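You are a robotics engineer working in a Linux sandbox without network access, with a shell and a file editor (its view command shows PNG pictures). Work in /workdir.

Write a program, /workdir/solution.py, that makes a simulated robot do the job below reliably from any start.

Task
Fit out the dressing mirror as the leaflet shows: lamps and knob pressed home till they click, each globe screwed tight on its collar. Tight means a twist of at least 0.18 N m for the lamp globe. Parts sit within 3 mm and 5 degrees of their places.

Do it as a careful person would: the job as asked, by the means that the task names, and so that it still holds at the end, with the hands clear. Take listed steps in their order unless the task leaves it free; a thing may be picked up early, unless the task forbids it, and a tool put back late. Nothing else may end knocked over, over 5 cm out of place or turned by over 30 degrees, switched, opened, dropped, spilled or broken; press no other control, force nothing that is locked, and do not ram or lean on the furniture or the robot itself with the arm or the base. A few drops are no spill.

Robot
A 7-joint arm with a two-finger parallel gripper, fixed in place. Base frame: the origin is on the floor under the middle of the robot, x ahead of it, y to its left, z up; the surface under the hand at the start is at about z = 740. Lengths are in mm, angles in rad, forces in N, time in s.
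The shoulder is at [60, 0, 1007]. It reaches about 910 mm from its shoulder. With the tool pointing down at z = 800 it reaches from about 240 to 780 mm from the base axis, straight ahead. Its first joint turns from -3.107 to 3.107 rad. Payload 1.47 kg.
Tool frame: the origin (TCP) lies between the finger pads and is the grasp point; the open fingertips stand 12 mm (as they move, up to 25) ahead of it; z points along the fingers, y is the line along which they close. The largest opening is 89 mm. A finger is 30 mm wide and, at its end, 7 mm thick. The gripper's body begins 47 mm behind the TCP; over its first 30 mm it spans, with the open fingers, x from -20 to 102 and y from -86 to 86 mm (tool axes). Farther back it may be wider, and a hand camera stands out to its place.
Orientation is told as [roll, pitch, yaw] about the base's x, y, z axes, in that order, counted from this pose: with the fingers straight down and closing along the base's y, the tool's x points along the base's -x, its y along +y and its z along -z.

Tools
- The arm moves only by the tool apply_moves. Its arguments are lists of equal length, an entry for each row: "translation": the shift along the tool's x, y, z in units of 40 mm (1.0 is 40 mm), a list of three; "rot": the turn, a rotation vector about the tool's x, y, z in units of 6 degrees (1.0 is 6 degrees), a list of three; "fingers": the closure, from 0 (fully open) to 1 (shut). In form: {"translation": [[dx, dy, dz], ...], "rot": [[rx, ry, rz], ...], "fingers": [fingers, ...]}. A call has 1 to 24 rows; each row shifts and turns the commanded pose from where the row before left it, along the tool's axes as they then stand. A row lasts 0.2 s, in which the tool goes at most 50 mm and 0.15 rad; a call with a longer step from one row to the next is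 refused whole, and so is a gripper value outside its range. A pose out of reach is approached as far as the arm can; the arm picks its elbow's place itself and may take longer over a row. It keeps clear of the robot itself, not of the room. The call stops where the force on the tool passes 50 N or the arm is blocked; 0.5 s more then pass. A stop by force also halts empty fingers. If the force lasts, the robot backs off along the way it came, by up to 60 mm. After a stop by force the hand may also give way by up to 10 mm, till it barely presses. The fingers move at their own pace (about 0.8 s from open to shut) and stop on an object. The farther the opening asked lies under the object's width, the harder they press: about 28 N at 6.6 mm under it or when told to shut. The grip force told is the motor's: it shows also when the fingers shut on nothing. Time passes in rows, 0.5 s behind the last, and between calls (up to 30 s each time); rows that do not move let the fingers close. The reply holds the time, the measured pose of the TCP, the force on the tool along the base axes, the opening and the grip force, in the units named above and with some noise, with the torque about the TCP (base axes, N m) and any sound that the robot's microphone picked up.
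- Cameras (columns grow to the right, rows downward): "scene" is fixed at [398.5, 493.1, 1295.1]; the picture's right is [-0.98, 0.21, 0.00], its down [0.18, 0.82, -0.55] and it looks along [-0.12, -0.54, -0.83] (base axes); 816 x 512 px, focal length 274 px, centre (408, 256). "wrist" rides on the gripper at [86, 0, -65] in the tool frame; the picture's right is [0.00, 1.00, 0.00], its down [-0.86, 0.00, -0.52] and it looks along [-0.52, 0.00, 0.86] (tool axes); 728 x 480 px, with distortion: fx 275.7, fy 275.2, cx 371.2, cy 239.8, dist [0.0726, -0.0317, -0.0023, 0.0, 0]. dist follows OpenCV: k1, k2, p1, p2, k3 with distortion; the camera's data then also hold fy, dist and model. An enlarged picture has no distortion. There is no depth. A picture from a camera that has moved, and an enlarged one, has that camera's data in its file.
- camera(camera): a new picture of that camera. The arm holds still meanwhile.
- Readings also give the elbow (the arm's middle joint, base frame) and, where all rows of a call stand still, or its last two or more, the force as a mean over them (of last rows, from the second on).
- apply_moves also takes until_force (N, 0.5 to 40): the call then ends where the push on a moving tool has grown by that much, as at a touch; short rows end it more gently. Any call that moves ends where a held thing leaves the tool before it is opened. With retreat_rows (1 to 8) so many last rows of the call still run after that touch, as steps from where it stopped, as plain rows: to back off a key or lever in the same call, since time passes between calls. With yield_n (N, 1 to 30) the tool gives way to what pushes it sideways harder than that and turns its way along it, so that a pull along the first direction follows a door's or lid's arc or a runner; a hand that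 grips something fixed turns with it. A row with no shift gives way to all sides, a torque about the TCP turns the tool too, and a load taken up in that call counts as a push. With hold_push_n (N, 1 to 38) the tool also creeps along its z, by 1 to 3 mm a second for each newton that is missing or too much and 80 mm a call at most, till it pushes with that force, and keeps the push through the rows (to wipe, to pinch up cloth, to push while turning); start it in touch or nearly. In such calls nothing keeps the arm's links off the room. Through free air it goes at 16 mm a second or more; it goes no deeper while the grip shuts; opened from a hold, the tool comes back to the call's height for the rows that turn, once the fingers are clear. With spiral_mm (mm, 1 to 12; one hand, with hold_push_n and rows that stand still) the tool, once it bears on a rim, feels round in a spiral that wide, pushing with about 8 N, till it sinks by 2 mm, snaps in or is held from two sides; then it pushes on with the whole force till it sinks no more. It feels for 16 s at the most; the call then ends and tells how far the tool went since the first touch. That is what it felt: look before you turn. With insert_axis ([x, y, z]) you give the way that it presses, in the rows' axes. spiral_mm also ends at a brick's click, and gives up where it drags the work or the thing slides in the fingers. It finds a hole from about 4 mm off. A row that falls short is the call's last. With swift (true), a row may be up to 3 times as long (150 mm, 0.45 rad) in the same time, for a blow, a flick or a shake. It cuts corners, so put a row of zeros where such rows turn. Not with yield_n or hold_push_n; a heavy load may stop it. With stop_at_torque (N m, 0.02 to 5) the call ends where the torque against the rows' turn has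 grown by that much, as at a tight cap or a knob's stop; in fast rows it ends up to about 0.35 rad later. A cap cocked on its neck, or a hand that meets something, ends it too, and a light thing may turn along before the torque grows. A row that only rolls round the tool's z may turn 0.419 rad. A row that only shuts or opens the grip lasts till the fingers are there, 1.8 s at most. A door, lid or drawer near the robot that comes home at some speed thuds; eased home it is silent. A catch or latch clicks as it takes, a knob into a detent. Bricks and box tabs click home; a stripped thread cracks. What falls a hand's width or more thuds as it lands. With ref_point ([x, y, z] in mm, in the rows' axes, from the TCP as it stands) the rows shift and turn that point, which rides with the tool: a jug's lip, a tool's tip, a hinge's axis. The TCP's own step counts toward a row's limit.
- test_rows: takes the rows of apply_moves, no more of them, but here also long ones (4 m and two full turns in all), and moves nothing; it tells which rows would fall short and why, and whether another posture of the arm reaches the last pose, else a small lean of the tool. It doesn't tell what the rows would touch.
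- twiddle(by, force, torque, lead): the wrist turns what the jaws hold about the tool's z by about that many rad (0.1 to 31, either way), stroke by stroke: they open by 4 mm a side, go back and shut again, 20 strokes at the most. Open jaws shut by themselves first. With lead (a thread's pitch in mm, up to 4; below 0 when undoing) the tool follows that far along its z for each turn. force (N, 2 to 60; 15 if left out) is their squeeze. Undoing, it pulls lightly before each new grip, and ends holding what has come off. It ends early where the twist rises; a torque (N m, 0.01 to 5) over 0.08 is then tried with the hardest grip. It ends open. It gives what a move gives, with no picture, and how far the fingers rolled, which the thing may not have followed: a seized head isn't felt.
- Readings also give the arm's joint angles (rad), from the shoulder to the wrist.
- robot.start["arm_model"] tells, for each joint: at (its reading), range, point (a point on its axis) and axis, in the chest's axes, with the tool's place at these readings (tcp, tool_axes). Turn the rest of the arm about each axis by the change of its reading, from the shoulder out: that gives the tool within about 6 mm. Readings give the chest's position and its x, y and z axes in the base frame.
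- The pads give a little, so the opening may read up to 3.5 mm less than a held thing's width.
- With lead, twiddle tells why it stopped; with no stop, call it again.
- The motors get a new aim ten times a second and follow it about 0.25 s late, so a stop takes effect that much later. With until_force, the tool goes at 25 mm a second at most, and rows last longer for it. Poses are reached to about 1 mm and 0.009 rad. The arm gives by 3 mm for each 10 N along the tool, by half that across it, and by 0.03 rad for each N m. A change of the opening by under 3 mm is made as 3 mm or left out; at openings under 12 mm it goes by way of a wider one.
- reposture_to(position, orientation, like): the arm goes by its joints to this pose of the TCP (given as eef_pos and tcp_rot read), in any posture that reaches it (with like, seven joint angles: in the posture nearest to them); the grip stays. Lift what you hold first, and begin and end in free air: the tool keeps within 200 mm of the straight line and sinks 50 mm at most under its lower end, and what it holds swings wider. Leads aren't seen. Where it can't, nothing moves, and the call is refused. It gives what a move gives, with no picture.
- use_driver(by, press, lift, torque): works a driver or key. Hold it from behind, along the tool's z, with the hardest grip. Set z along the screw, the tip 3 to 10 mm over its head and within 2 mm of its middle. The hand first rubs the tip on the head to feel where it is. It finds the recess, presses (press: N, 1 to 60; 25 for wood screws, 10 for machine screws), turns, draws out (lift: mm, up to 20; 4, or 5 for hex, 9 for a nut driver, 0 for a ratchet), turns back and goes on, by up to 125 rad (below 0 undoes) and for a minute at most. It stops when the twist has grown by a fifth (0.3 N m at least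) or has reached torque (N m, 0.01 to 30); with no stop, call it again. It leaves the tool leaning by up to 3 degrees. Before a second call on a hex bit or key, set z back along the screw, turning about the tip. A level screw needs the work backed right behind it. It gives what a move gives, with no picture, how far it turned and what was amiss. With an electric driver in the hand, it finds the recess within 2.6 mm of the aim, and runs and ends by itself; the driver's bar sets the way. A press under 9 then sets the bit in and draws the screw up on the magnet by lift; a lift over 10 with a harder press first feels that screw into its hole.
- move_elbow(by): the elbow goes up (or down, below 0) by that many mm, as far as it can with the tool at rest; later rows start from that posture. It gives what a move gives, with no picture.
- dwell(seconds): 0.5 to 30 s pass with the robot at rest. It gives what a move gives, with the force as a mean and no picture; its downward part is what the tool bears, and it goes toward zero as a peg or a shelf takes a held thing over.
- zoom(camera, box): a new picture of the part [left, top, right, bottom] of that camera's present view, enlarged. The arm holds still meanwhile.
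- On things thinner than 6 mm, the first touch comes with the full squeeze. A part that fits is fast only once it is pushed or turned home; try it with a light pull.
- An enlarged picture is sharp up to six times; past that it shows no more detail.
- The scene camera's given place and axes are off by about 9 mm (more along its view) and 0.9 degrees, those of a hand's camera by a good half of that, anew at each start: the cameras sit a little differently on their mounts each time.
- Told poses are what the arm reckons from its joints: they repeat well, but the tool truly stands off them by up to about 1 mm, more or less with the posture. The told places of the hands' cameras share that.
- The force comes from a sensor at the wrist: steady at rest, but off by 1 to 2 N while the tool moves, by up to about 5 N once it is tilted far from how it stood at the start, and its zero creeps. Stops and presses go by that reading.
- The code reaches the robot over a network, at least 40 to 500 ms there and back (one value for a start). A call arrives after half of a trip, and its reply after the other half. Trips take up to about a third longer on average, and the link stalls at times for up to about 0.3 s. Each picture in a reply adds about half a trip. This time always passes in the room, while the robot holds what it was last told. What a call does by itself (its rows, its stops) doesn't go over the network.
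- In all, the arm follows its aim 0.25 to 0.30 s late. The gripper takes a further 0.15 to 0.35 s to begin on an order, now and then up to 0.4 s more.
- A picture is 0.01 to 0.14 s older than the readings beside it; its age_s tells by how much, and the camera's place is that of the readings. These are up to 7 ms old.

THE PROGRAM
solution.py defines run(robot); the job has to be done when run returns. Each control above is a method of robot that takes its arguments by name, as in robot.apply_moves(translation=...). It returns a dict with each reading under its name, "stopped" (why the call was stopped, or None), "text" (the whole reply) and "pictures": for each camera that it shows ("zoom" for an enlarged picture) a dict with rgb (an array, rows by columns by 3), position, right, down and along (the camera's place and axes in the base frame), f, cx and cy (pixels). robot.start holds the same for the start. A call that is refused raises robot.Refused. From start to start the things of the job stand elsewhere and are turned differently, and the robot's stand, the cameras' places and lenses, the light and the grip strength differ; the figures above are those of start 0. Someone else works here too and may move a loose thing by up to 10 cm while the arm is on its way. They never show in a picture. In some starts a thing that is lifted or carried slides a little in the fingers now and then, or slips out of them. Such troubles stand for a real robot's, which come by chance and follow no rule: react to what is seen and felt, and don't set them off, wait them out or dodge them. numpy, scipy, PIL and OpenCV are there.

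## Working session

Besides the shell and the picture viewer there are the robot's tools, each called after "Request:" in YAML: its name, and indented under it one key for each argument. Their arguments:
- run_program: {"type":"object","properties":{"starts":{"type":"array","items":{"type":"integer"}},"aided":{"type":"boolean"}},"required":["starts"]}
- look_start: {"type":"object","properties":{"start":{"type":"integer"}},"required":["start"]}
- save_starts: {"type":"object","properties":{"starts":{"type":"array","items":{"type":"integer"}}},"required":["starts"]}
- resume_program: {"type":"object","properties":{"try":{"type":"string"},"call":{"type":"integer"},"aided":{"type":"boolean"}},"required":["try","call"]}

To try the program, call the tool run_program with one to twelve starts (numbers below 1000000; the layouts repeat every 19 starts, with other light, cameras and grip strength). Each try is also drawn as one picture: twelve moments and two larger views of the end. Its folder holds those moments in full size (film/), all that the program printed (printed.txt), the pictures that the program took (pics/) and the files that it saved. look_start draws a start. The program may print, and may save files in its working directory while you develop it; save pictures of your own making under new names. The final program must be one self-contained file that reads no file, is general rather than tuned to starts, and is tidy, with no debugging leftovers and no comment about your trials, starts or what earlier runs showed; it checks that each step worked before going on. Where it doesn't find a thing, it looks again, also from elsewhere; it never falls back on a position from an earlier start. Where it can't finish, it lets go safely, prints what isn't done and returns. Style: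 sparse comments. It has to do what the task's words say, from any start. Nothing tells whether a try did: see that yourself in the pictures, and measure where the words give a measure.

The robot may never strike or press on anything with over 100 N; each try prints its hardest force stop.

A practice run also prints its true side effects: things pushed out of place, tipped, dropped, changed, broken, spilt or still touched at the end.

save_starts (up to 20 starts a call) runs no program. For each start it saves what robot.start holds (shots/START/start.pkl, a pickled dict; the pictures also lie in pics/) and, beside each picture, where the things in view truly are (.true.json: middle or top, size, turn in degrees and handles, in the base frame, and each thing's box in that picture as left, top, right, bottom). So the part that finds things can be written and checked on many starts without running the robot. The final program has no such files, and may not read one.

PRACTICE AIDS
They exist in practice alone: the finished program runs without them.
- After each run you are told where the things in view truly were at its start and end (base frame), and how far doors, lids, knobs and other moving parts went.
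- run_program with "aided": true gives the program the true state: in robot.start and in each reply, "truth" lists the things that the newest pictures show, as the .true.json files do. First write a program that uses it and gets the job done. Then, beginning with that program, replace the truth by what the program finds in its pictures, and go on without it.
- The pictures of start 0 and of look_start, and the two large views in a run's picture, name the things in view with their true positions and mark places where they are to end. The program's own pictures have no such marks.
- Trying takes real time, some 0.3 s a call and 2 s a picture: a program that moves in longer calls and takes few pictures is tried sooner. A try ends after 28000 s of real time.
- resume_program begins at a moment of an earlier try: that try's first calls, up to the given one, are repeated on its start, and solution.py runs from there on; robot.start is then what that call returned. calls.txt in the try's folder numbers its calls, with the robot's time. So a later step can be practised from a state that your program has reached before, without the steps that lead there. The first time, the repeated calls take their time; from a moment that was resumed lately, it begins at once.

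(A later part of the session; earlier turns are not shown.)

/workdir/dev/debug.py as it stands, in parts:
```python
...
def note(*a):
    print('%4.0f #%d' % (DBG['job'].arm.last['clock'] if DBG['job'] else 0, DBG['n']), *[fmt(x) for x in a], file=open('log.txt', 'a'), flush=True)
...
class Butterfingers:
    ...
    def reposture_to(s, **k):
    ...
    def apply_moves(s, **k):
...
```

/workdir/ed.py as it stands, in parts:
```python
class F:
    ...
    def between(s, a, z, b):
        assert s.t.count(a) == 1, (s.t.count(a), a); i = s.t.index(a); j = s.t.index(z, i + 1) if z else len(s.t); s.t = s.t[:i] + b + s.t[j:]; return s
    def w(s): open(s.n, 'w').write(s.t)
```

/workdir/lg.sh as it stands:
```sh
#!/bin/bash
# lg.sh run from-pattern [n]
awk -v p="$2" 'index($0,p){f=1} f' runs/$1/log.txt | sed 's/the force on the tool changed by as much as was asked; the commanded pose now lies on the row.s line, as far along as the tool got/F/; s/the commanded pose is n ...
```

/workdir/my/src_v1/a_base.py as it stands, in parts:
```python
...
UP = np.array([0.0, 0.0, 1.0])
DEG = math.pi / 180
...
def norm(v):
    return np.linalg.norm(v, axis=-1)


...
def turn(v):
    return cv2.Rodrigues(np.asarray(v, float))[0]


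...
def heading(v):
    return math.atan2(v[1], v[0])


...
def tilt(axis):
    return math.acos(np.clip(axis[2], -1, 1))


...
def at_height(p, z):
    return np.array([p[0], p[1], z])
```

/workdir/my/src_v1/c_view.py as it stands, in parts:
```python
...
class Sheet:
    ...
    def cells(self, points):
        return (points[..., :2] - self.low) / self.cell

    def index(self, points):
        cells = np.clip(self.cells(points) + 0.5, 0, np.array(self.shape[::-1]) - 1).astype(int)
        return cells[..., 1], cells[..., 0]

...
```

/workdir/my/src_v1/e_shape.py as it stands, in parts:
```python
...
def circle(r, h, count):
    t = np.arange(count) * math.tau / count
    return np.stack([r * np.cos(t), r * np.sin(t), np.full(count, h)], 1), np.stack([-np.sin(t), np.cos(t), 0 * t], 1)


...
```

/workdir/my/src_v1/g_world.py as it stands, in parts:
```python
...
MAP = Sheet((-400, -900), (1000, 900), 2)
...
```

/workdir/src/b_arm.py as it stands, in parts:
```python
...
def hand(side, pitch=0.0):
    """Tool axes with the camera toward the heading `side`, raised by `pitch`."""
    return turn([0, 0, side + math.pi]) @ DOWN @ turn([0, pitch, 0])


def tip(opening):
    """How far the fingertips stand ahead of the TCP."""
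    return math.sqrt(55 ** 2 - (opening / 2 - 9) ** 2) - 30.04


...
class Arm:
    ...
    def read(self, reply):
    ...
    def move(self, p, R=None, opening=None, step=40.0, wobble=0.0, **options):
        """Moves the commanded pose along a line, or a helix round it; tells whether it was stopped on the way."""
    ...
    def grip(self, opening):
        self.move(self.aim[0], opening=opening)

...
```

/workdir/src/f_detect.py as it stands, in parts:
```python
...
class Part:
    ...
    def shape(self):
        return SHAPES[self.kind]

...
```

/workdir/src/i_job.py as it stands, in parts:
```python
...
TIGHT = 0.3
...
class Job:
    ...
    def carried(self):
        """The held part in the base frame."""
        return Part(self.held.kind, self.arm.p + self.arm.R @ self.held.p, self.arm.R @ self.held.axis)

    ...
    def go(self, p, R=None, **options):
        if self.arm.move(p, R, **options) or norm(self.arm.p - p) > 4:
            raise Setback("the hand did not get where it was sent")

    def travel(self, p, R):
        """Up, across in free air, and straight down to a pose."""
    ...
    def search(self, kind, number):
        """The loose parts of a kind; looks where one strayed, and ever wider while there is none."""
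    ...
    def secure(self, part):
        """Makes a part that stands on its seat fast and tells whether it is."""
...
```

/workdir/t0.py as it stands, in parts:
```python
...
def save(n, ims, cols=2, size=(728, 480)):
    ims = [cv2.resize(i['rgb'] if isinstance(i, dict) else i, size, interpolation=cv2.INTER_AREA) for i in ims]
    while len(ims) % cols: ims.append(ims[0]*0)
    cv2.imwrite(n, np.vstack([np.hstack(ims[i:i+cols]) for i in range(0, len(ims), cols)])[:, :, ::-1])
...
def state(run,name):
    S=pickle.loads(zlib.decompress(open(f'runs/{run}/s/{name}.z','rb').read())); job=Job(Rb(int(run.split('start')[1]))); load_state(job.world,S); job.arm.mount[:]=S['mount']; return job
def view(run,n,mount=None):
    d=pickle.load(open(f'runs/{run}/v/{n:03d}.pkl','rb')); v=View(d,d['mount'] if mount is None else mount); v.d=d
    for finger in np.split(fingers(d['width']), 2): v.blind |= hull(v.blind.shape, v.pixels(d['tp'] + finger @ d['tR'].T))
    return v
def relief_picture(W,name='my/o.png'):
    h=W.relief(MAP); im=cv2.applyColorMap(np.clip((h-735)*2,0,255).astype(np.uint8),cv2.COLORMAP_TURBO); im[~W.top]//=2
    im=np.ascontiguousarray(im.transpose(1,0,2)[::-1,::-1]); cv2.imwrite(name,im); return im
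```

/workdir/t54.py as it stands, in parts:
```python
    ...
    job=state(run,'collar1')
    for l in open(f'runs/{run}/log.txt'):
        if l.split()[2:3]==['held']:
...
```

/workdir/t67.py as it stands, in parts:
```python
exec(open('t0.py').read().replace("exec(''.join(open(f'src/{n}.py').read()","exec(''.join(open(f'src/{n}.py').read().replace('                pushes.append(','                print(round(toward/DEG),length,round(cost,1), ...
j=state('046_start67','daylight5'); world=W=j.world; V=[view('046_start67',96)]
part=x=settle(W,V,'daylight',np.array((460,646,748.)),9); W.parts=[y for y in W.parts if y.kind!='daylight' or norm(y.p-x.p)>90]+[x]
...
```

```bash
cd /workdir && tail -40 runs/051_start108/printed.txt | cut -c1-260; tail -30 runs/051_start108/calls.txt | cut -c1-220
```

```text
Trying again: the globe is not home
Stopping: the mirror frame is not to be seen
Not done: globe on socket 2, globe on socket 3, globe on socket 4, globe on socket 5, globe on socket 6, knob on the shaft
503 1031.9 s apply_moves
504 1032.8 s apply_moves
505 1033.7 s apply_moves
506 1034.5 s apply_moves
507 1035.4 s apply_moves
508 1036.3 s apply_moves
509 1037.2 s apply_moves
510 1038.0 s apply_moves
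511 1038.9 s apply_moves
512 1039.8 s apply_moves
513 1040.7 s apply_moves
514 1041.6 s apply_moves
515 1042.5 s apply_moves
516 1043.3 s apply_moves
517 1044.2 s apply_moves
518 1045.1 s apply_moves
519 1046.0 s apply_moves
520 1046.8 s apply_moves
521 1047.7 s apply_moves
522 1048.7 s apply_moves
523 1049.7 s apply_moves
524 1050.5 s apply_moves
525 1051.4 s apply_moves
526 1052.3 s apply_moves
527 1053.1 s apply_moves
528 1054.0 s apply_moves
529 1054.9 s apply_moves
530 1055.7 s apply_moves
531 1056.6 s apply_moves
532 1057.5 s apply_moves
```

```bash
cd /workdir && ./lg.sh 051_start108 '===== globe 0' 32 330; grep -n -B4 -A5 twiddle runs/051_start108/calls.txt | cut -c1-100; grep -h twiddle runs/051_*/log.txt | sed 's/.*stopped.: //' | cut -c1-200 | sed 's/[0-9]\+\.[0-9]*/N/g' | sort | uniq -c
```

```text
 778 #83 ===== globe 0 real 2008
 783 #84 stock + globe(560,158,773 t0 1.25) - globe[560.2 158.9 773.7] t0
 791 #85 hover globe[609.3 206.5 773.4] t1 1.37 1.26 (([ 0.3, -0.5,  0.4]), 0)
 791 #85 grasp globe [609.3 206.5 773.4] 0.74 cost 0.18 pitch 0.00 46.47 56.47 [-0.5  0.  14.2]
 798 #85 shut 47.30 [-0.10 0.10 -0.30]
 802 #86 held [ 0.1  0.  -0.1] -0.72 -1.20 0.04 [1.31 1.32 1.32 1.32]
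 802 #86 seat [-0.2 -0.2 -0. ] 0.67
 810 #86 insert globe 0 room 10.00 depth 3.89 off [ 0.3 -0.1] [-0.30 -0.10 0.10] True 
 888 #86 twiddle [-1.3 -0.4 15.5] 69.70 {'stopped': 'the twist at the wrist rose to the torque asked for', 'fingers rolled': 18.71, 'strokes': 8} 
 890 #87 inspect globe 0.82 0 (np.float64(-0.7), np.float64(-0.7))
 890 #87 ===== globe 1 real 2146
 898 #89 hover globe[541.9 247.6 773.7] t1 1.49 1.34 (([ 0.9, -0.4,  0.7]), 0)
 898 #89 grasp globe [541.9 247.6 773.7] 0.62 cost 0.42 pitch 0.00 46.53 56.53 [-0.5 -0.  14.2]
 904 #89 shut 46.20 [-0.20 -0.30 -0.40]
 909 #90 held [-0.8  0.3 -0.1] -0.57 -1.09 0.07 [1.20 1.45 1.46 1.46]
 909 #90 seat [-0.3 -0.  -0. ] 0.68
 916 #90 insert globe 1 room 10.00 depth 3.92 off [ 0.2 -0. ] [-0.30 0.00 0.10] True 
 983 #90 twiddle [-0.3 -0.  18.1] 68.00 {'stopped': None, 'fingers rolled': 13.107, 'strokes': 9} 
1006 #90 STOP the arm has no room for the strokes  [306.70 487.90 819.90] [-0.20 0.10 -0.50] 47.30 [<module>:74 run:1772 install:1736 secure:1700 screw:1687]
1006 #90 twiddle [-0.3  0.1 19. ] 47.30 {'stopped': 'the arm has no room for the strokes', 'fingers rolled': 0.0, 'strokes': 3} 
1009 #90 TROUBLE the globe is not home
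1009 #90   at [306.7 487.9 820.5] 66.00 None 
1010 #90 NO ROUTE [306.7 487.9 820.5] [396.8 421.  995.3] [ 2.   0.8 -1.1  1.9  0.8  1.   3.1] [ 1.3  0.1 -0.4  2.   0.   0.9 -0. ]
1011 #90 NO ROUTE [306.7 487.9 820.5] [396.8 421.  995.3] [ 2.   0.8 -1.1  1.9  0.8  1.   3.1] [ 1.3  0.1 -0.4  2.   0.   0.9 -0. ]
1012 #90 NO ROUTE [306.7 487.9 820.5] [396.8 421.  995.3] [ 2.   0.8 -1.1  1.9  0.8  1.   3.1] [ 1.3  0.1 -0.4  2.   0.   0.9 -0. ]
1013 #90 NO ROUTE [306.7 487.9 820.5] [371.2 467.4 995.3] [ 2.   0.8 -1.1  1.9  0.8  1.   3.1] [ 1.1  0.2 -0.1  1.8 -0.2  1.1  1. ]
1014 #90 NO ROUTE [306.7 487.9 820.5] [371.2 467.4 995.3] [ 2.   0.8 -1.1  1.9  0.8  1.   3.1] [ 1.1  0.2 -0.1  1.8 -0.2  1.1  1. ]
1014 #90 NO ROUTE [306.7 487.9 820.5] [371.2 467.4 995.3] [ 2.   0.8 -1.1  1.9  0.8  1.   3.1] [ 1.1  0.2 -0.1  1.8 -0.2  1.1  1. ]
1015 #90 NO ROUTE [306.7 487.9 820.5] [447.6 406.2 995.3] [ 2.   0.8 -1.1  1.9  0.8  1.   3.1] [ 0.9  0.2 -0.2  1.8  0.3  1.1 -1.1]
1016 #90 NO ROUTE [306.7 487.9 820.5] [447.6 406.2 995.3] [ 2.   0.8 -1.1  1.9  0.8  1.   3.1] [ 0.9  0.2 -0.2  1.8  0.3  1.1 -1.1]
1017 #90 NO ROUTE [306.7 487.9 820.5] [447.6 406.2 995.3] [ 2.   0.8 -1.1  1.9  0.8  1.   3.1] [ 0.9  0.2 -0.2  1.8  0.3  1.1 -1.1]
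1018 #90 NO ROUTE [306.7 487.9 820.5] [277.  429.1 995.3] [ 2.   0.8 -1.1  1.9  0.8  1.   3.1] [ 1.2 -0.1 -0.1  2.2 -0.   0.9  0. ]
445-445 804.4 s apply_moves
446-446 807.1 s apply_moves
447-447 809.7 s apply_moves
448-448 810.6 s apply_moves
449:449 887.5 s twiddle
450-450 889.0 s apply_moves
451-451 890.0 s apply_moves
452-452 890.1 s zoom
453-453 893.2 s reposture_to
454-454 893.3 s zoom
--
469-469 916.1 s apply_moves
470-470 917.0 s apply_moves
471-471 918.2 s apply_moves
472-472 919.1 s apply_moves
473:473 982.8 s twiddle
474:474 1006.5 s twiddle
475-475 1008.0 s apply_moves
476-476 1008.8 s apply_moves
477-477 1008.9 s camera
478-478 1010.0 s apply_moves
479-479 1010.9 s apply_moves
      1 'the arm has no room for the strokes', 'fingers rolled': N, 'strokes': 3} 
     15 'the twist at the wrist rose to the torque asked for', 'fingers rolled': N, 'strokes': 2} 
      9 'the twist at the wrist rose to the torque asked for', 'fingers rolled': N, 'strokes': 3} 
     37 'the twist at the wrist rose to the torque asked for', 'fingers rolled': N, 'strokes': 8} 
     12 None, 'fingers rolled': N, 'strokes': 6} 
     12 None, 'fingers rolled': N, 'strokes': 7} 
      1 None, 'fingers rolled': N, 'strokes': 9} 
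```

```bash
cd /workdir && cat > solution.py <<'E'
import numpy as np
def run(robot):
    def show(tag, r):
        print(tag, r['clock'], r['eef_pos'], r['tcp_rot'], r['joint angles'], r['width'], '|', r.get('stopped'), '|', r.get('fingers rolled'), r.get('strokes'))
        return r
    show('start', robot.start)
    for i in range(2):
        r = show('tw', robot.twiddle(by=25, force=15, torque=0.3, lead=2))
    print(r['text'][-500:])
    z = [[0, 0, 0]]
    show('open', robot.apply_moves(translation=z, rot=z, fingers=[0.25]))
    up = dict(translation=[[0, 0, -0.25]], rot=z, fingers=[0.25])
    print(robot.test_rows(**up)['text'][-500:])
    r = show('up', robot.apply_moves(**up)); print(r['text'][-400:])
    for way in (1, -1):
        roll = dict(translation=z * 2, rot=[[0, 0, way]] * 2, fingers=[0.25] * 2)
        print(way, robot.test_rows(**roll)['text'][-300:])
        r = show('roll', robot.apply_moves(**roll))
        r = show('up', robot.apply_moves(**up))
    p = list(r['eef_pos']); p[2] += 20
    try:
        r = show('rep', robot.reposture_to(position=p, orientation=r['tcp_rot'], like=np.clip(r['joint angles'], -2.9, 2.9).tolist()))
    except robot.Refused as e:
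        print('refused', e)
E
cat t56.py | head -5; cat t44.py
```

```text
exec(open('t44.py').read())
def debug_stock(*a): pass
for run in sys.argv[1:]:
    job,V=survey(run); W=job.world; old=W.parts; W.parts=[]; t=time.time()
    W.chart(V); job.restock(V); print(run,'%.0fs'%(time.time()-t),[len(W.stock(k)) for k in SHAPES], [(x.kind[0],round(tilt(x.axis)/DEG),round(float(x.score),2)) for x in W.parts if x.kind!="cup" and x.score<0.92], 'new',[(x.kind,x.p.round(),round(float(x.score),2)) for x in W.parts if not any(y.kind==x.kind and norm(y.p-x.p)<6 for y in old)],'lost',[(x.kind,x.p.round()) for x in old if not any(y.kind==x.kind and norm(y.p-x.p)<6 for y in W.parts)],flush=True)
exec(open('t40.py').read().replace("__name__=='__main__'","False"))
def stocked(run):
    job,V=survey(run); W=job.world; S=pickle.load(open(f'my/{run}.stock','rb')); W.boards=[Slab(*b) for b in S['boards']]; W.parts=[Part(*x) for x in S['parts']]; return job,V,W
```

Request:
resume_program:
  try: "051_start108"
  call: 472

```text
start 108: the program ran to its end; ended at 1014 s after 12 calls; force stops 0; side effects: none; picture: runs/052_start108/film.png
truly, at the start (base frame, mm): mirror frame middle [444.0, 461.0, 763.0], turned -46.0 degrees; lamp collar middle [132.0, 719.0, 749.0], turned 25.0 degrees; lamp collar middle [184.0, 615.0, 752.0], turned -45.0 degrees; lamp collar middle [232.0, 567.0, 752.0], turned -45.0 degrees; lamp collar middle [100.0, 641.0, 752.0], turned -121.0 degrees; lamp collar middle [127.0, 549.0, 752.0], turned -135.0 degrees; lamp collar middle [182.0, 492.0, 752.0], turned 105.0 degrees; lamp globe middle [560.0, 159.0, 773.0], turned -114.0 degrees; daylight lamp capsule middle [365.0, 625.0, 748.0], turned -136.0 degrees; lamp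 globe middle [619.0, 101.0, 773.0], turned -84.0 degrees; warm lamp capsule middle [350.0, 699.0, 748.0], turned 126.0 degrees; lamp globe middle [541.0, 248.0, 773.0], turned -39.0 degrees; warm lamp capsule middle [247.0, 671.0, 756.0], turned -148.0 degrees; lamp globe middle [609.0, 207.0, 773.0], turned -135.0 degrees; daylight lamp capsule middle [290.0, 555.0, 751.0], turned -103.0 degrees; lamp globe middle [617.0, 292.0, 773.0], turned 163.0 degrees
truly, at the end (base frame, mm): mirror frame middle [444.0, 460.0, 763.0], turned -46.0 degrees; lamp collar middle [364.0, 544.0, 772.0], turned -168.0 degrees; lamp collar middle [582.0, 433.0, 772.0], turned -68.0 degrees; lamp collar middle [422.0, 599.0, 772.0], turned 20.0 degrees; lamp collar middle [523.0, 378.0, 772.0], turned -81.0 degrees; lamp collar middle [465.0, 322.0, 772.0], turned -1.0 degrees; lamp collar middle [307.0, 488.0, 772.0], turned -40.0 degrees; warm lamp capsule middle [581.0, 433.0, 793.0], turned 146.0 degrees; lamp globe middle [560.0, 159.0, 773.0], turned -114.0 degrees; daylight lamp capsule middle [523.0, 377.0, 793.0], turned 101.0 degrees; lamp globe middle [619.0, 101.0, 773.0], turned -84.0 degrees; warm lamp capsule middle [306.0, 488.0, 793.0], turned 118.0 degrees; lamp globe middle [306.0, 488.0, 802.0], turned -49.0 degrees; warm lamp capsule middle [466.0, 322.0, 793.0], turned -176.0 degrees; lamp globe middle [466.0, 322.0, 801.0], turned -89.0 degrees; daylight lamp capsule middle [364.0, 543.0, 793.0], turned -177.0 degrees
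start 919.1 [307.2, 488.1, 821.9] [0.0, 0.0, -1.571] [1.075, 0.435, 0.03, 1.904, -0.019, 0.803, -0.456] 59.8 | None | None None
tw 982.8 [306.4, 487.9, 819.3] [-0.01, -0.009, 0.682] [2.016, 0.777, -1.077, 1.861, 0.798, 1.011, 3.056] 68.0 | None | 13.107 9
tw 1006.5 [306.6, 487.7, 819.7] [-0.012, -0.009, 0.682] [2.016, 0.775, -1.079, 1.861, 0.796, 1.012, 3.056] 47.3 | the arm has no room for the strokes | 0.0 3
clock: 1006.5
eef_pos: [306.6, 487.7, 819.7]
tcp_rot: [-0.012, -0.009, 0.682]
wrist_force: [-0.2, 0.1, -0.5]
torque: [-0.01, -0.05, 0.01]
width: 47.3
grasp_force: 27.9
joint angles: [2.016, 0.775, -1.079, 1.861, 0.796, 1.012, 3.056]
elbow: [6.2, 221.0, 1199.0]
chest position: [0.1, -0.1, 1006.9]
chest axes: [[1.0, 0.0, 0.0], [0.0, 1.0, 0.0], [0.0, 0.0, 1.0]]
fingers rolled: 0.0
strokes: 3
stopped: the arm has no room for the strokes
open 1008.0 [306.6, 487.7, 819.7] [-0.012, -0.009, 0.682] [2.016, 0.775, -1.079, 1.861, 0.796, 1.012, 3.056] 66.6 | None | None None
would fall short: row 1 (row 1: the arm would meet the robot's body; short by 10.0 mm and 0.0 rad; another posture of the arm reaches the last pose)
up 1008.9 [306.6, 487.7, 819.7] [-0.012, -0.009, 0.682] [2.016, 0.775, -1.079, 1.861, 0.796, 1.012, 3.056] 66.6 | None | None None
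66.6
grasp_force: 0.2
joint angles: [2.016, 0.775, -1.079, 1.861, 0.796, 1.012, 3.056]
elbow: [6.2, 221.0, 1199.0]
out of reach, approached as far as the arm can: row 1 (row 1: the arm would meet the robot's body; short by 10.0 mm and 0.0 rad)
joints allow a turn about the tool's z of: [0.0, -6.283]
chest position: [0.1, -0.1, 1006.9]
chest axes: [[1.0, 0.0, 0.0], [0.0, 1.0, 0.0], [0.0, 0.0, 1.0]]
1 would fall short: row 1, 2 (row 1: the arm would meet the robot's body; short by 0.0 mm and 0.105 rad; another posture of the arm reaches the last pose)
roll 1009.9 [306.6, 487.7, 819.7] [-0.012, -0.009, 0.682] [2.016, 0.775, -1.079, 1.861, 0.796, 1.012, 3.056] 66.6 | None | None None
up 1010.7 [306.6, 487.7, 819.7] [-0.012, -0.009, 0.682] [2.016, 0.775, -1.077, 1.861, 0.796, 1.012, 3.056] 66.6 | None | None None
-1 every row is in reach
roll 1011.9 [306.4, 487.8, 819.7] [-0.012, -0.009, 0.89] [1.997, 0.745, -1.044, 1.868, 0.759, 0.986, 2.869] 66.6 | None | None None
up 1012.8 [306.5, 487.5, 829.4] [-0.012, -0.01, 0.889] [2.007, 0.73, -1.059, 1.866, 0.744, 1.0, 2.88] 66.6 | None | None None
rep 1013.6 [306.7, 487.5, 849.8] [-0.012, -0.01, 0.889] [2.025, 0.698, -1.091, 1.854, 0.707, 1.035, 2.899] 66.6 | None | None None
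```

```bash
cd /workdir && python3 - <<'E'
from ed import F
F('b_arm').r('''    def raised(self, q, rise):''','''    def unwind(self):
        """Turns the wrist back from its stop, where the arm would not follow any other move."""
        self.aim = self.p, self.R
        if abs(self.q[6]) > 2.6:
            self.move(self.p, self.R @ turn([0, 0, math.copysign(2.4, self.q[6]) - self.q[6]]))

    def raised(self, q, rise):''').w()
F('i_job').between('''        p = at_height(seat, self.carried().p[2] + tip(arm.width) - 8)''','''    def secure(self, part):''','''        p, R = at_height(seat, self.carried().p[2] + tip(arm.width) - 8), hand(heading(arm.R[:, 0]))
        self.held = None
        if norm((arm.p - seat)[:2]) > 1.5 or tilt(-arm.R[:, 2]) > 3 * DEG:
            arm.grip(arm.width + 14)
            self.go(p, R, step=10)
        for bout in range(4):
            if bout:
                self.travel(p + 55 * UP, R)
                self.go(p, step=5, until_force=6)
            reply = arm.read(self.robot.twiddle(by=25, force=15, torque=TIGHT, lead=2))
            note("twiddle", arm.p - seat, arm.width, arm.q, {k: reply.get(k) for k in ("stopped", "fingers rolled", "strokes")}, arm.sounds)  #DEBUG
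            p, arm.aim = at_height(seat, arm.p[2]), (arm.p, arm.R)
            arm.grip(66)
            arm.unwind()
            arm.move(arm.aim[0] + 55 * UP)
            if "torque" in str(reply["stopped"]):
                return True
        return False

''').w()
E
cat ed.py; sed -n '/def screw/,/def secure/p' src/i_job.py; grep -h -B3 -A6 "STOP.*50\|STOP.*pass" runs/051_start100/log.txt runs/051_start103/log.txt runs/051_start115/log.txt | cut -c1-250 | head -60
```

```text
class F:
    def __init__(s, n): s.n = f'/workdir/src/{n}.py'; s.t = open(s.n).read()
    def r(s, a, b):
        assert s.t.count(a) == 1, (s.t.count(a), a); s.t = s.t.replace(a, b); return s
    def between(s, a, z, b):
        assert s.t.count(a) == 1, (s.t.count(a), a); i = s.t.index(a); j = s.t.index(z, i + 1) if z else len(s.t); s.t = s.t[:i] + b + s.t[j:]; return s
    def w(s): open(s.n, 'w').write(s.t)
    def screw(self, globe):
        """Turns a globe that rests on a socket's thread until it is tight."""
        arm, seat = self.arm, globe.p
        if not self.held:
            self.grasp(globe)
        p, R = at_height(seat, self.carried().p[2] + tip(arm.width) - 8), hand(heading(arm.R[:, 0]))
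        self.held = None
        if norm((arm.p - seat)[:2]) > 1.5 or tilt(-arm.R[:, 2]) > 3 * DEG:
            arm.grip(arm.width + 14)
            self.go(p, R, step=10)
        for bout in range(4):
            if bout:
                self.travel(p + 55 * UP, R)
                self.go(p, step=5, until_force=6)
            reply = arm.read(self.robot.twiddle(by=25, force=15, torque=TIGHT, lead=2))
            note("twiddle", arm.p - seat, arm.width, arm.q, {k: reply.get(k) for k in ("stopped", "fingers rolled", "strokes")}, arm.sounds)  #DEBUG
            p, arm.aim = at_height(seat, arm.p[2]), (arm.p, arm.R)
            arm.grip(66)
            arm.unwind()
            arm.move(arm.aim[0] + 55 * UP)
            if "torque" in str(reply["stopped"]):
                return True
        return False

    def secure(self, part):
 103 #19 shut 39.50 [0.50 -0.30 0.20]
 106 #20 held [-0.3 -0.1 -0.1] 12.10 12.16 0.11 [1.05 1.05 1.05 1.05]
 106 #20 seat [-0.2 -0.1 -0.1] 0.54
 113 #20 STOP stopped in row 14: the force on the tool passed its limit at 50 N (the readings are from after the stop); the commanded pose is now the measured one  [473.50 -51.30 798.20] [0.30 0.30 1.50] 39.50 [run:1772 install:1734 place:1722 insert
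 113 #20 insert collar 0 room 12.72 depth 9.79 off [1.1 0.6] [0.30 0.30 1.50] True 
 114 #20 STOP stopped in row 1: the force on the tool passed its limit at 50 N (the readings are from after the stop); the commanded pose is now the measured one  [473.00 -51.50 795.70] [0.60 -0.50 0.50] 39.50 [place:1722 insert:1626 check_hold:1501 
 115 #20 STOP stopped in row 1: the force on the tool passed its limit at 50 N (the readings are from after the stop); the commanded pose is now the measured one  [472.50 -51.70 794.50] [-0.10 -0.30 -0.10] 50.40 [install:1736 secure:1702 let_go:1537 
 116 #21 inspect collar 0.97 -3 (np.float64(0.7), np.float64(-0.7))
 116 #21 ===== collar 1 real 1184
 135 #23 hover collar[388.4 441.2 751.9] t0 1.09 1.08 (array([-0.6,  0.2, -0.1]), 0)
 135 #23 grasp collar [388.4 441.2 751.9] 0.09 cost 2.43 pitch 0.09 39.68 49.68 [-0.5  0.  21.5]
 141 #23 shut 38.70 [-0.10 -0.40 0.30]
 148 #24 held [ 0.1 -0.3  0.3] 0.02 0.33 0.32 [0.64 0.87 0.87 0.87]
--
1424 #106 hover knob[ 367.7 -210.4  757.2] t0 1.20 1.06
1424 #106 grasp knob [ 367.7 -210.4  757.2] 0.26 cost 1.67 pitch 0.04 26.00 36.00 [-0.5  0.  17.3]
1430 #106 shut 26.00 [-0.10 0.10 1.00]
1438 #106 STOP test: the held thing left the tool  [438.40 -84.90 883.50] [-0.20 0.40 0.20] 0.00 [insert:1605 peer:1593 travel:1259 fly:238 jump:221]
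1438 #106 TROUBLE the arm was stopped on its way
1438 #106   at [438.4 -84.9 883.8] 0.00 test: the held thing left the tool  z of: [3.142, -3.142] | chest position: [-0.0, -0.1, 1007.0] | chest axes: [[1.0, 0.0, 0.0], [0.0, 1.0, 0.0], [0.0, 0.0, 1.0]] | stops so far: 3, the hardest at 50 N
1439 #106 TROUBLE the knob slipped from the fingers
1439 #106   at [438.5 -84.9 883.8] 0.00 None 
1444 #108 frame [552.6  62.8 768. ] -0.14 [-4.3  5.1 -9.5 -0.3 -0.5 -0.7 -0.3] 9 [0.2 0.4 0.6]
1448 #110 stock + knob(439,-85,777 t0 1.06) -
--
 107 #19 shut 39.60 [-0.50 -0.20 -0.20]
 112 #20 held [ 0.4  0.3 -0.5] 11.95 11.80 0.45 [1.01 1.01 1.01 1.01]
 112 #20 seat [ 0.3 -0.4 -0. ] 0.49
 120 #20 STOP stopped in row 13: the force on the tool passed its limit at 50 N (the readings are from after the stop); the commanded pose is now the measured one  [490.60 263.20 795.30] [-0.90 0.00 0.40] 39.60 [run:1772 install:1734 place:1722 inser
 120 #20 insert collar 0 room 12.40 depth 11.00 off [-0.4 -0.5] [-0.90 0.00 0.40] True 
 122 #20 STOP stopped in row 1: the force on the tool passed its limit at 50 N (the readings are from after the stop); the commanded pose is now the measured one  [490.80 264.00 797.70] [-1.60 0.50 1.20] 39.60 [place:1722 insert:1626 check_hold:1501 
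 125 #21 held [-0.5 -0.2 -0.3] 11.80 11.90 0.34 [1.00 1.00 1.00 1.01]
 125 #21 seat [ 0.4 -1.  -0. ] 0.49
 132 #21 STOP stopped in row 13: the force on the tool passed its limit at 50 N (the readings are from after the stop); the commanded pose is now the measured one  [491.30 262.00 794.80] [-0.40 1.10 0.40] 39.60 [run:1772 install:1734 place:1722 inser
 132 #21 insert collar 0 room 12.26 depth 11.33 off [ 0.6 -0.7] [-0.40 1.10 0.40] True 
 133 #21 STOP stopped in row 1: the force on the tool passed its limit at 50 N (the readings are from after the stop); the commanded pose is now the measured one  [491.10 261.80 794.60] [-1.80 -1.70 5.40] 39.60 [place:1722 insert:1626 check_hold:1501
 136 #22 inspect collar 1.12 0 (np.float64(0.0), np.float64(0.0))
 136 #22 ===== collar 1 real 1202
 153 #24 hover collar[133.  505.2 748.5] t14 1.04 1.17 (array([ 0. ,  0.2, -0.5]), 14)
 153 #24 grasp collar [133.  505.2 748.5] 13.96 cost 1.39 pitch -1.96 39.68 49.68 [-6.5  0.  17.6]
 161 #24 shut 39.20 [-1.40 0.00 0.50]
 169 #25 held [-0.9 -0.2 -0.2] 12.07 12.41 -0.25 [0.97 0.97 0.97 0.97]
 169 #25 seat [ 0.6 -0.8  0. ] 0.52
 177 #25 STOP stopped in row 14: the force on the tool passed its limit at 50 N (the readings are from after the stop); the commanded pose is now the measured one  [327.20 420.10 797.40] [0.10 0.80 1.10] 39.20 [run:1772 install:1734 place:1722 insert
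 177 #25 insert collar 1 room 13.21 depth 9.74 off [0.8 0.3] [0.10 0.80 1.10] True 
 178 #25 STOP stopped in row 1: the force on the tool passed its limit at 50 N (the readings are from after the stop); the commanded pose is now the measured one  [326.60 419.30 794.50] [-0.90 0.20 0.00] 39.20 [place:1722 insert:1626 check_hold:1501 
 181 #26 inspect collar 1.20 -1 (np.float64(0.0), np.float64(0.0))
 181 #26 ===== collar 2 real 1294
 195 #28 hover collar[ 58.2 581.9 744. ] t0 0.92 0.97 (array([-0.8, -0.1, -0. ]), 0)
 195 #28 grasp collar [ 58.2 581.9 744. ] 0.32 cost 2.43 pitch 0.30 39.77 49.77 [-0.5  0.  21.5]
 202 #28 shut 38.90 [-0.80 0.30 0.30]
 207 #29 held [-0.4 -0.3  0.1] -0.19 0.39 0.03 [0.70 0.97 0.97 0.97]
--
1638 #120 hover knob[675.  211.9 756.8] t0 1.29 1.20
1638 #120 grasp knob [675.  211.9 756.8] 0.33 cost 1.49 pitch -0.20 26.00 36.00 [-0.5  0.  17.7]
1645 #120 shut 25.20 [-1.60 -0.10 0.50]
1652 #120 STOP test: the held thing left the tool  [546.80 301.70 887.50] [-2.00 0.50 0.30] 0.00 [insert:1605 peer:1593 travel:1259 fly:238 jump:221]
1652 #120 TROUBLE the arm was stopped on its way
1652 #120   at [546.8 301.7 889.3] 0.00 test: the held thing left the tool  z of: [4.538, -2.269] | chest position: [-0.0, -0.1, 1007.0] | chest axes: [[1.0, 0.0, 0.0], [0.0, 1.0, 0.0], [0.0, 0.0, 1.0]] | stops so far: 6, the hardest at 50 N
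1653 #120 TROUBLE the knob slipped from the fingers
```

```bash
cd /workdir && python3 - <<'E'
import re,glob,collections
rows=[]
for f in sorted(glob.glob('runs/0[45]*/log.txt')):
    L=open(f).read().splitlines(); pitch=None
    for i,l in enumerate(L):
        m=re.search(r'held \[.*?\] (\S+) (\S+)',l)
        if m: pitch=float(m[2])
        m=re.search(r'insert collar (\d) room (\S+) depth (\S+) off.*\] (True|False)',l)
        if m: rows.append((float(m[2]),float(m[3]),m[4],pitch,'50 N' in L[i-1],f[5:17],m[1]))
print(len(rows))
for r in sorted(rows):
    if r[0]<16.5: print(r)
c=collections.Counter((r[2],r[4]) for r in rows if r[0]>=16.5); print(c)
E
cat src/d_frame.py | head -30
```

```text
289
(5.17, 4.83, 'False', 25.58, False, '045_start53/', '3')
(5.31, 4.62, 'False', 39.56, False, '045_start38/', '1')
(5.83, 4.61, 'False', 41.22, False, '045_start38/', '1')
(5.85, 6.64, 'False', 29.87, False, '045_start38/', '3')
(6.51, 6.65, 'False', 34.85, False, '045_start41/', '1')
(6.55, 7.11, 'False', 38.94, False, '044_start46/', '3')
(8.81, 8.56, 'False', 30.28, False, '045_start41/', '3')
(10.85, 10.51, 'False', -24.76, False, '051_start108', '5')
(10.89, 11.83, 'False', 24.72, False, '042_start32/', '5')
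(11.39, 11.41, 'False', -12.05, False, '041_start4/l', '0')
(11.41, 11.47, 'False', 37.99, False, '046_start71/', '4')
(11.73, 11.33, 'False', 24.8, False, '042_start28/', '4')
(11.84, 11.18, 'False', -11.49, False, '045_start53/', '4')
(12.01, 11.35, 'False', -11.41, False, '042_start28/', '0')
(12.11, 12.29, 'False', -24.37, False, '051_start107', '5')
(12.17, 12.06, 'False', 11.81, False, '044_start41/', '0')
(12.21, 11.23, 'False', 11.69, False, '046_start62/', '0')
(12.26, 11.33, 'True', 11.9, True, '051_start103', '0')
(12.28, 11.82, 'False', 12.48, False, '045_start41/', '0')
(12.4, 11.0, 'True', 11.8, True, '051_start103', '0')
(12.42, 12.24, 'False', 13.21, False, '044_start46/', '0')
(12.72, 9.79, 'True', 12.16, True, '051_start100', '0')
(12.75, 12.39, 'False', -11.43, False, '051_start116', '0')
(12.82, 13.15, 'False', 11.84, False, '051_start113', '0')
(13.21, 9.74, 'True', 12.41, True, '051_start103', '1')
(13.21, 13.05, 'False', 12.47, False, '051_start116', '1')
(13.31, 13.05, 'False', -11.85, False, '045_start46/', '0')
(13.33, 12.2, 'False', 1.68, False, '051_start115', '0')
(13.44, 13.09, 'False', 12.26, False, '042_start21/', '0')
(13.72, 13.92, 'False', -11.97, False, '051_start101', '0')
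(13.75, 14.24, 'False', -11.88, False, '042_start25/', '0')
(13.79, 13.96, 'False', 0.83, False, '051_start108', '2')
(13.81, 13.7, 'False', 11.73, False, '041_start4/l', '1')
(13.87, 13.65, 'False', 11.99, False, '044_start38/', '0')
(13.93, 13.51, 'False', 11.97, False, '051_start113', '1')
(14.29, 13.68, 'False', 11.72, False, '051_start114', '4')
(14.3, 13.64, 'False', -11.92, False, '045_start38/', '0')
(14.46, -8.42, 'True', 0.71, False, '044_start41/', '1')
(14.72, -7.81, 'True', 0.8, False, '044_start41/', '1')
(14.81, -8.58, 'True', 0.44, False, '044_start41/', '1')
(14.88, -8.36, 'True', 0.52, False, '044_start41/', '1')
(14.98, 14.46, 'False', 1.73, False, '051_start110', '2')
(15.01, -8.76, 'True', 13.28, False, '044_start38/', '1')
(15.13, -8.0, 'True', 0.68, False, '044_start41/', '1')
(15.15, 14.94, 'False', -12.4, False, '041_start18/', '0')
(15.3, -8.99, 'True', 11.66, False, '044_start38/', '1')
(15.4, -9.06, 'True', 11.82, False, '044_start38/', '1')
(15.48, 15.13, 'False', 25.44, False, '051_start114', '5')
(15.58, -8.34, 'True', 12.68, False, '044_start38/', '1')
(15.6, 15.95, 'False', 1.15, False, '041_start1/l', '0')
(15.66, 15.38, 'False', -10.06, False, '042_start28/', '3')
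(15.71, -8.27, 'True', 2.54, False, '044_start53/', '3')
(15.78, -8.11, 'True', 12.39, False, '044_start38/', '1')
(15.94, -8.15, 'True', 2.58, False, '044_start53/', '3')
(15.98, 16.01, 'False', 25.73, False, '046_start71/', '5')
(16.06, -8.14, 'True', 12.82, False, '044_start38/', '1')
(16.08, 15.58, 'False', 0.56, False, '051_start110', '0')
(16.11, 15.56, 'False', 24.93, False, '045_start38/', '4')
(16.17, -8.65, 'True', 1.06, False, '044_start53/', '3')
(16.18, -8.21, 'True', 10.82, False, '044_start38/', '1')
(16.24, -8.96, 'True', 8.5, False, '044_start38/', '1')
(16.37, 16.7, 'False', -12.0, False, '046_start67/', '5')
Counter({('False', False): 147, ('True', False): 78, ('True', True): 2})
# ---------------------------------------------------------------- the frame

SEATS = np.array([[-80, -115], [-80, 115], [80, -115], [80, 115], [0, -115], [0, 115], [-94.5, 0]])
SHAFT, SHAFT_TOP = 6, 780.0
SEATED = {"collar": 772.0, "warm": 792.5, "daylight": 792.5, "globe": 801.5, "knob": 778.0}


@dataclass
class Slab:
    """A level rectangle, given by the middle of its top; the frame's own x points away from the knob."""
    centre: np.ndarray
    yaw: float
    half: tuple = (120, 150)

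    def point(self, xy, z):
        return at_height(self.centre + turn(self.yaw * UP)[:, :2] @ xy, z)

    def covers(self, points, margin=0.0):
        own = (points - self.centre) @ turn(self.yaw * UP)[:, :2]
        return (np.abs(own) < np.add(self.half, margin)).all(-1)


def spot_frame(view, yaws=np.arange(0, 360, 3) * DEG):
    """Rough pose of the pink border round the glass, and how clearly it shows."""
    sheet = Sheet((-100, -900), (1100, 900), 5)
    image, seen = sheet.unfold(view, DECK)
    pink = image @ [1, -1.8, 0.8]
    if seen.sum() < 3000:
        return None, 0
    pink = np.where(seen, np.clip((pink - np.median(pink[seen]) - 0.1) * 15, -1, 1), 0).astype(np.float32)
```

```bash
cd /workdir && grep -h -A1 "STOP.*50 N" runs/04*/log.txt runs/05*/log.txt | grep -v "^--" | sed 's/the force on the tool passed its limit at 50 N (the readings are from after the stop); the commanded pose is now the measured one/F50/' | cut -c1-170; grep -h "insert collar" runs/051*/log.txt runs/046*/log.txt | awk '{print $7, $9, $NF}' | sort -n | awk '$1>=16.5' | tr '\n' ';' | cut -c1-1800; ls runs/051_start100/c | sed -n 1,12p
```

```text
 258 #36 STOP stopped in row 17: F50  [480.10 329.80 793.00] [-1.00 0.50 -0.10] 38.80 [run:1641 install:1603 place:1591 insert:1489 move:181]
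 258 #36 insert collar 4 room 17.18 depth 17.07 off [0.1 0.3] [-1.00 0.50 -0.10] True 
 259 #36 STOP stopped in row 1: F50  [480.20 329.80 793.30] [-0.70 0.40 0.70] 38.50 [place:1591 insert:1498 check_hold:1383 grip:190 move:181]
 260 #36 STOP stopped in row 1: F50  [479.20 329.20 792.40] [-0.80 0.10 -0.10] 49.70 [install:1605 secure:1571 let_go:1409 grip:190 move:181]
 261 #37 inspect collar 1.17 1 (np.float64(0.7), np.float64(0.7))
 113 #20 STOP stopped in row 14: F50  [473.50 -51.30 798.20] [0.30 0.30 1.50] 39.50 [run:1772 install:1734 place:1722 insert:1617 move:181]
 113 #20 insert collar 0 room 12.72 depth 9.79 off [1.1 0.6] [0.30 0.30 1.50] True 
 114 #20 STOP stopped in row 1: F50  [473.00 -51.50 795.70] [0.60 -0.50 0.50] 39.50 [place:1722 insert:1626 check_hold:1501 grip:190 move:181]
 115 #20 STOP stopped in row 1: F50  [472.50 -51.70 794.50] [-0.10 -0.30 -0.10] 50.40 [install:1736 secure:1702 let_go:1537 grip:190 move:181]
 116 #21 inspect collar 0.97 -3 (np.float64(0.7), np.float64(-0.7))
 120 #20 STOP stopped in row 13: F50  [490.60 263.20 795.30] [-0.90 0.00 0.40] 39.60 [run:1772 install:1734 place:1722 insert:1617 move:181]
 120 #20 insert collar 0 room 12.40 depth 11.00 off [-0.4 -0.5] [-0.90 0.00 0.40] True 
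 122 #20 STOP stopped in row 1: F50  [490.80 264.00 797.70] [-1.60 0.50 1.20] 39.60 [place:1722 insert:1626 check_hold:1501 grip:190 move:181]
 125 #21 held [-0.5 -0.2 -0.3] 11.80 11.90 0.34 [1.00 1.00 1.00 1.01]
 132 #21 STOP stopped in row 13: F50  [491.30 262.00 794.80] [-0.40 1.10 0.40] 39.60 [run:1772 install:1734 place:1722 insert:1617 move:181]
 132 #21 insert collar 0 room 12.26 depth 11.33 off [ 0.6 -0.7] [-0.40 1.10 0.40] True 
 133 #21 STOP stopped in row 1: F50  [491.10 261.80 794.60] [-1.80 -1.70 5.40] 39.60 [place:1722 insert:1626 check_hold:1501 grip:190 move:181]
 136 #22 inspect collar 1.12 0 (np.float64(0.0), np.float64(0.0))
 177 #25 STOP stopped in row 14: F50  [327.20 420.10 797.40] [0.10 0.80 1.10] 39.20 [run:1772 install:1734 place:1722 insert:1617 move:181]
 177 #25 insert collar 1 room 13.21 depth 9.74 off [0.8 0.3] [0.10 0.80 1.10] True 
 178 #25 STOP stopped in row 1: F50  [326.60 419.30 794.50] [-0.90 0.20 0.00] 39.20 [place:1722 insert:1626 check_hold:1501 grip:190 move:181]
 181 #26 inspect collar 1.20 -1 (np.float64(0.0), np.float64(0.0))
 161 #24 STOP stopped in row 18: F50  [505.40 167.70 793.60] [0.40 0.00 0.80] 39.70 [run:1772 install:1734 place:1722 insert:1617 move:181]
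 161 #24 insert collar 1 room 18.00 depth 17.33 off [0.2 0.1] [0.40 0.00 0.80] True 
 162 #24 STOP stopped in row 1: F50  [505.30 167.60 793.10] [0.70 0.20 1.00] 39.70 [place:1722 insert:1626 check_hold:1501 grip:190 move:181]
 165 #25 inspect collar 1.21 -1 (np.float64(0.0), np.float64(0.0))
18.00 16.41 False;18.00 17.33 True;18.00 17.65 False;18.00 17.71 False;18.00 17.73 False;18.00 17.83 False;18.00 17.83 False;18.00 17.93 False;18.00 17.94 False;18.00 17.94 False;18.00 17.94 False;18.00 17.95 False;18.00 17.95 False;18.00 17.97 False;18.00 17.97 False;18.00 17.99 False;18.00 18.00 False;18.00 18.04 False;18.00 18.06 False;18.00 18.08 False;18.00 18.08 False;18.00 18.10 True;18.00 18.14 False;18.00 18.15 False;18.00 18.16 False;18.00 18.17 False;18.00 18.19 False;18.00 18.19 False;18.00 18.19 False;18.00 18.20 False;18.00 18.20 False;18.00 18.20 False;18.00 18.21 False;18.00 18.22 False;18.00 18.23 False;18.00 18.25 False;18.00 18.26 False;18.00 18.27 False;18.00 18.27 False;18.00 18.27 False;18.00 18.29 False;18.00 18.30 False;18.00 18.35 False;18.00 18.35 False;18.00 18.36 False;18.00 18.36 False;18.00 18.37 False;18.00 18.37 False;18.00 18.37 False;18.00 18.39 False;18.00 18.39 False;18.00 18.41 False;18.00 18.42 False;18.00 18.43 False;18.00 18.43 False;18.00 18.44 False;18.00 18.45 False;18.00 18.46 False;18.00 18.46 False;18.00 18.48 False;18.00 18.50 False;18.00 18.50 False;18.00 18.52 False;18.00 18.55 False;18.00 18.57 False;18.00 18.65 False;18.00 18.65 False;18.00 18.66 False;18.00 18.66 False;18.00 18.67 False;18.00 18.74 False;18.00 18.76 False;18.00 18.92 False;18.00 19.18 False;18.00 2.92 True;18.00 2.95 True;
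019_hover.png
020_held.png
020_seat.png
021_insp.png
023_hover.png
024_held.png
024_seat.png
025_insp.png
027_hover.png
028_held.png
028_seat.png
029_insp.png
```

```bash
cd /workdir && python3 - <<'E'
from ed import F
F('i_job').r('''            if room < 3.5:
                return None
''','''            if room < 3.5:
                return None
            if held.kind == "collar":
                # A collar slides the last bit by itself, so that nothing is run onto the frame.
                spare = np.clip(room - 9, 0, 2.5)
                p, room = p + spare * UP, room - spare
''').r('ENGAGED = {"collar": 9.0','ENGAGED = {"collar": 7.5').w()
E
./lg.sh 051_start116 '===== daylight 5' 14 200; python3 - <<'E'
import os; os.chdir('/workdir')
exec(open('t0.py').read())
run='051_start116'; job=state(run,'daylight5'); W=job.world
import re
L=open(f'runs/{run}/log.txt').read(); i=L.index('===== daylight 5'); n=int(re.findall(r'#(\d+)',L[:i])[-1])
print(n)
ims=[view(run,k).rgb for k in range(n+1,n+6)]
im=relief_picture(W,'my/r.png'); 
u=MAP.cells(np.array([455,643,748.])); 
h,w=im.shape[:2]; c=(int(w-1-u[1]),int(h-1-u[0])); cv2.circle(im,c,4,(255,255,255),1)
im=cv2.getRectSubPix(im,(300,200),(float(c[0]),float(c[1])))
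save('my/o.png',ims+[im[:,:,::-1]],3,(560,370))
E
```

```text
 784 #70 ===== daylight 5 real 2219
 798 #72 hover daylight[390.  643.8 748.2] t89 0.66 -0.00
 798 #72 TROUBLE the daylight does not show under the hand
 798 #72   at [396.5 649.6 813.1] 55.20 None 
 808 #74 gone daylight [390.  643.8 748.2] 0.12
 808 #74 stock + daylight(455,641,747 t90 1.37) -
 808 #74 TROUBLE there is no room to take the daylight
 808 #74   at [287.9 602.9 829.1] 55.20 None 
 826 #76 TROUBLE there is no room to take the daylight
 826 #76   at [351.7 608.4 829.1] 55.20 None 
 844 #78 TROUBLE there is no room to take the daylight
 844 #78   at [347.3 623.9 827.9] 55.20 None 
 862 #80 TROUBLE there is no room to take the daylight
 862 #80   at [351.1 608.8 828.5] 55.20 None 
70
```

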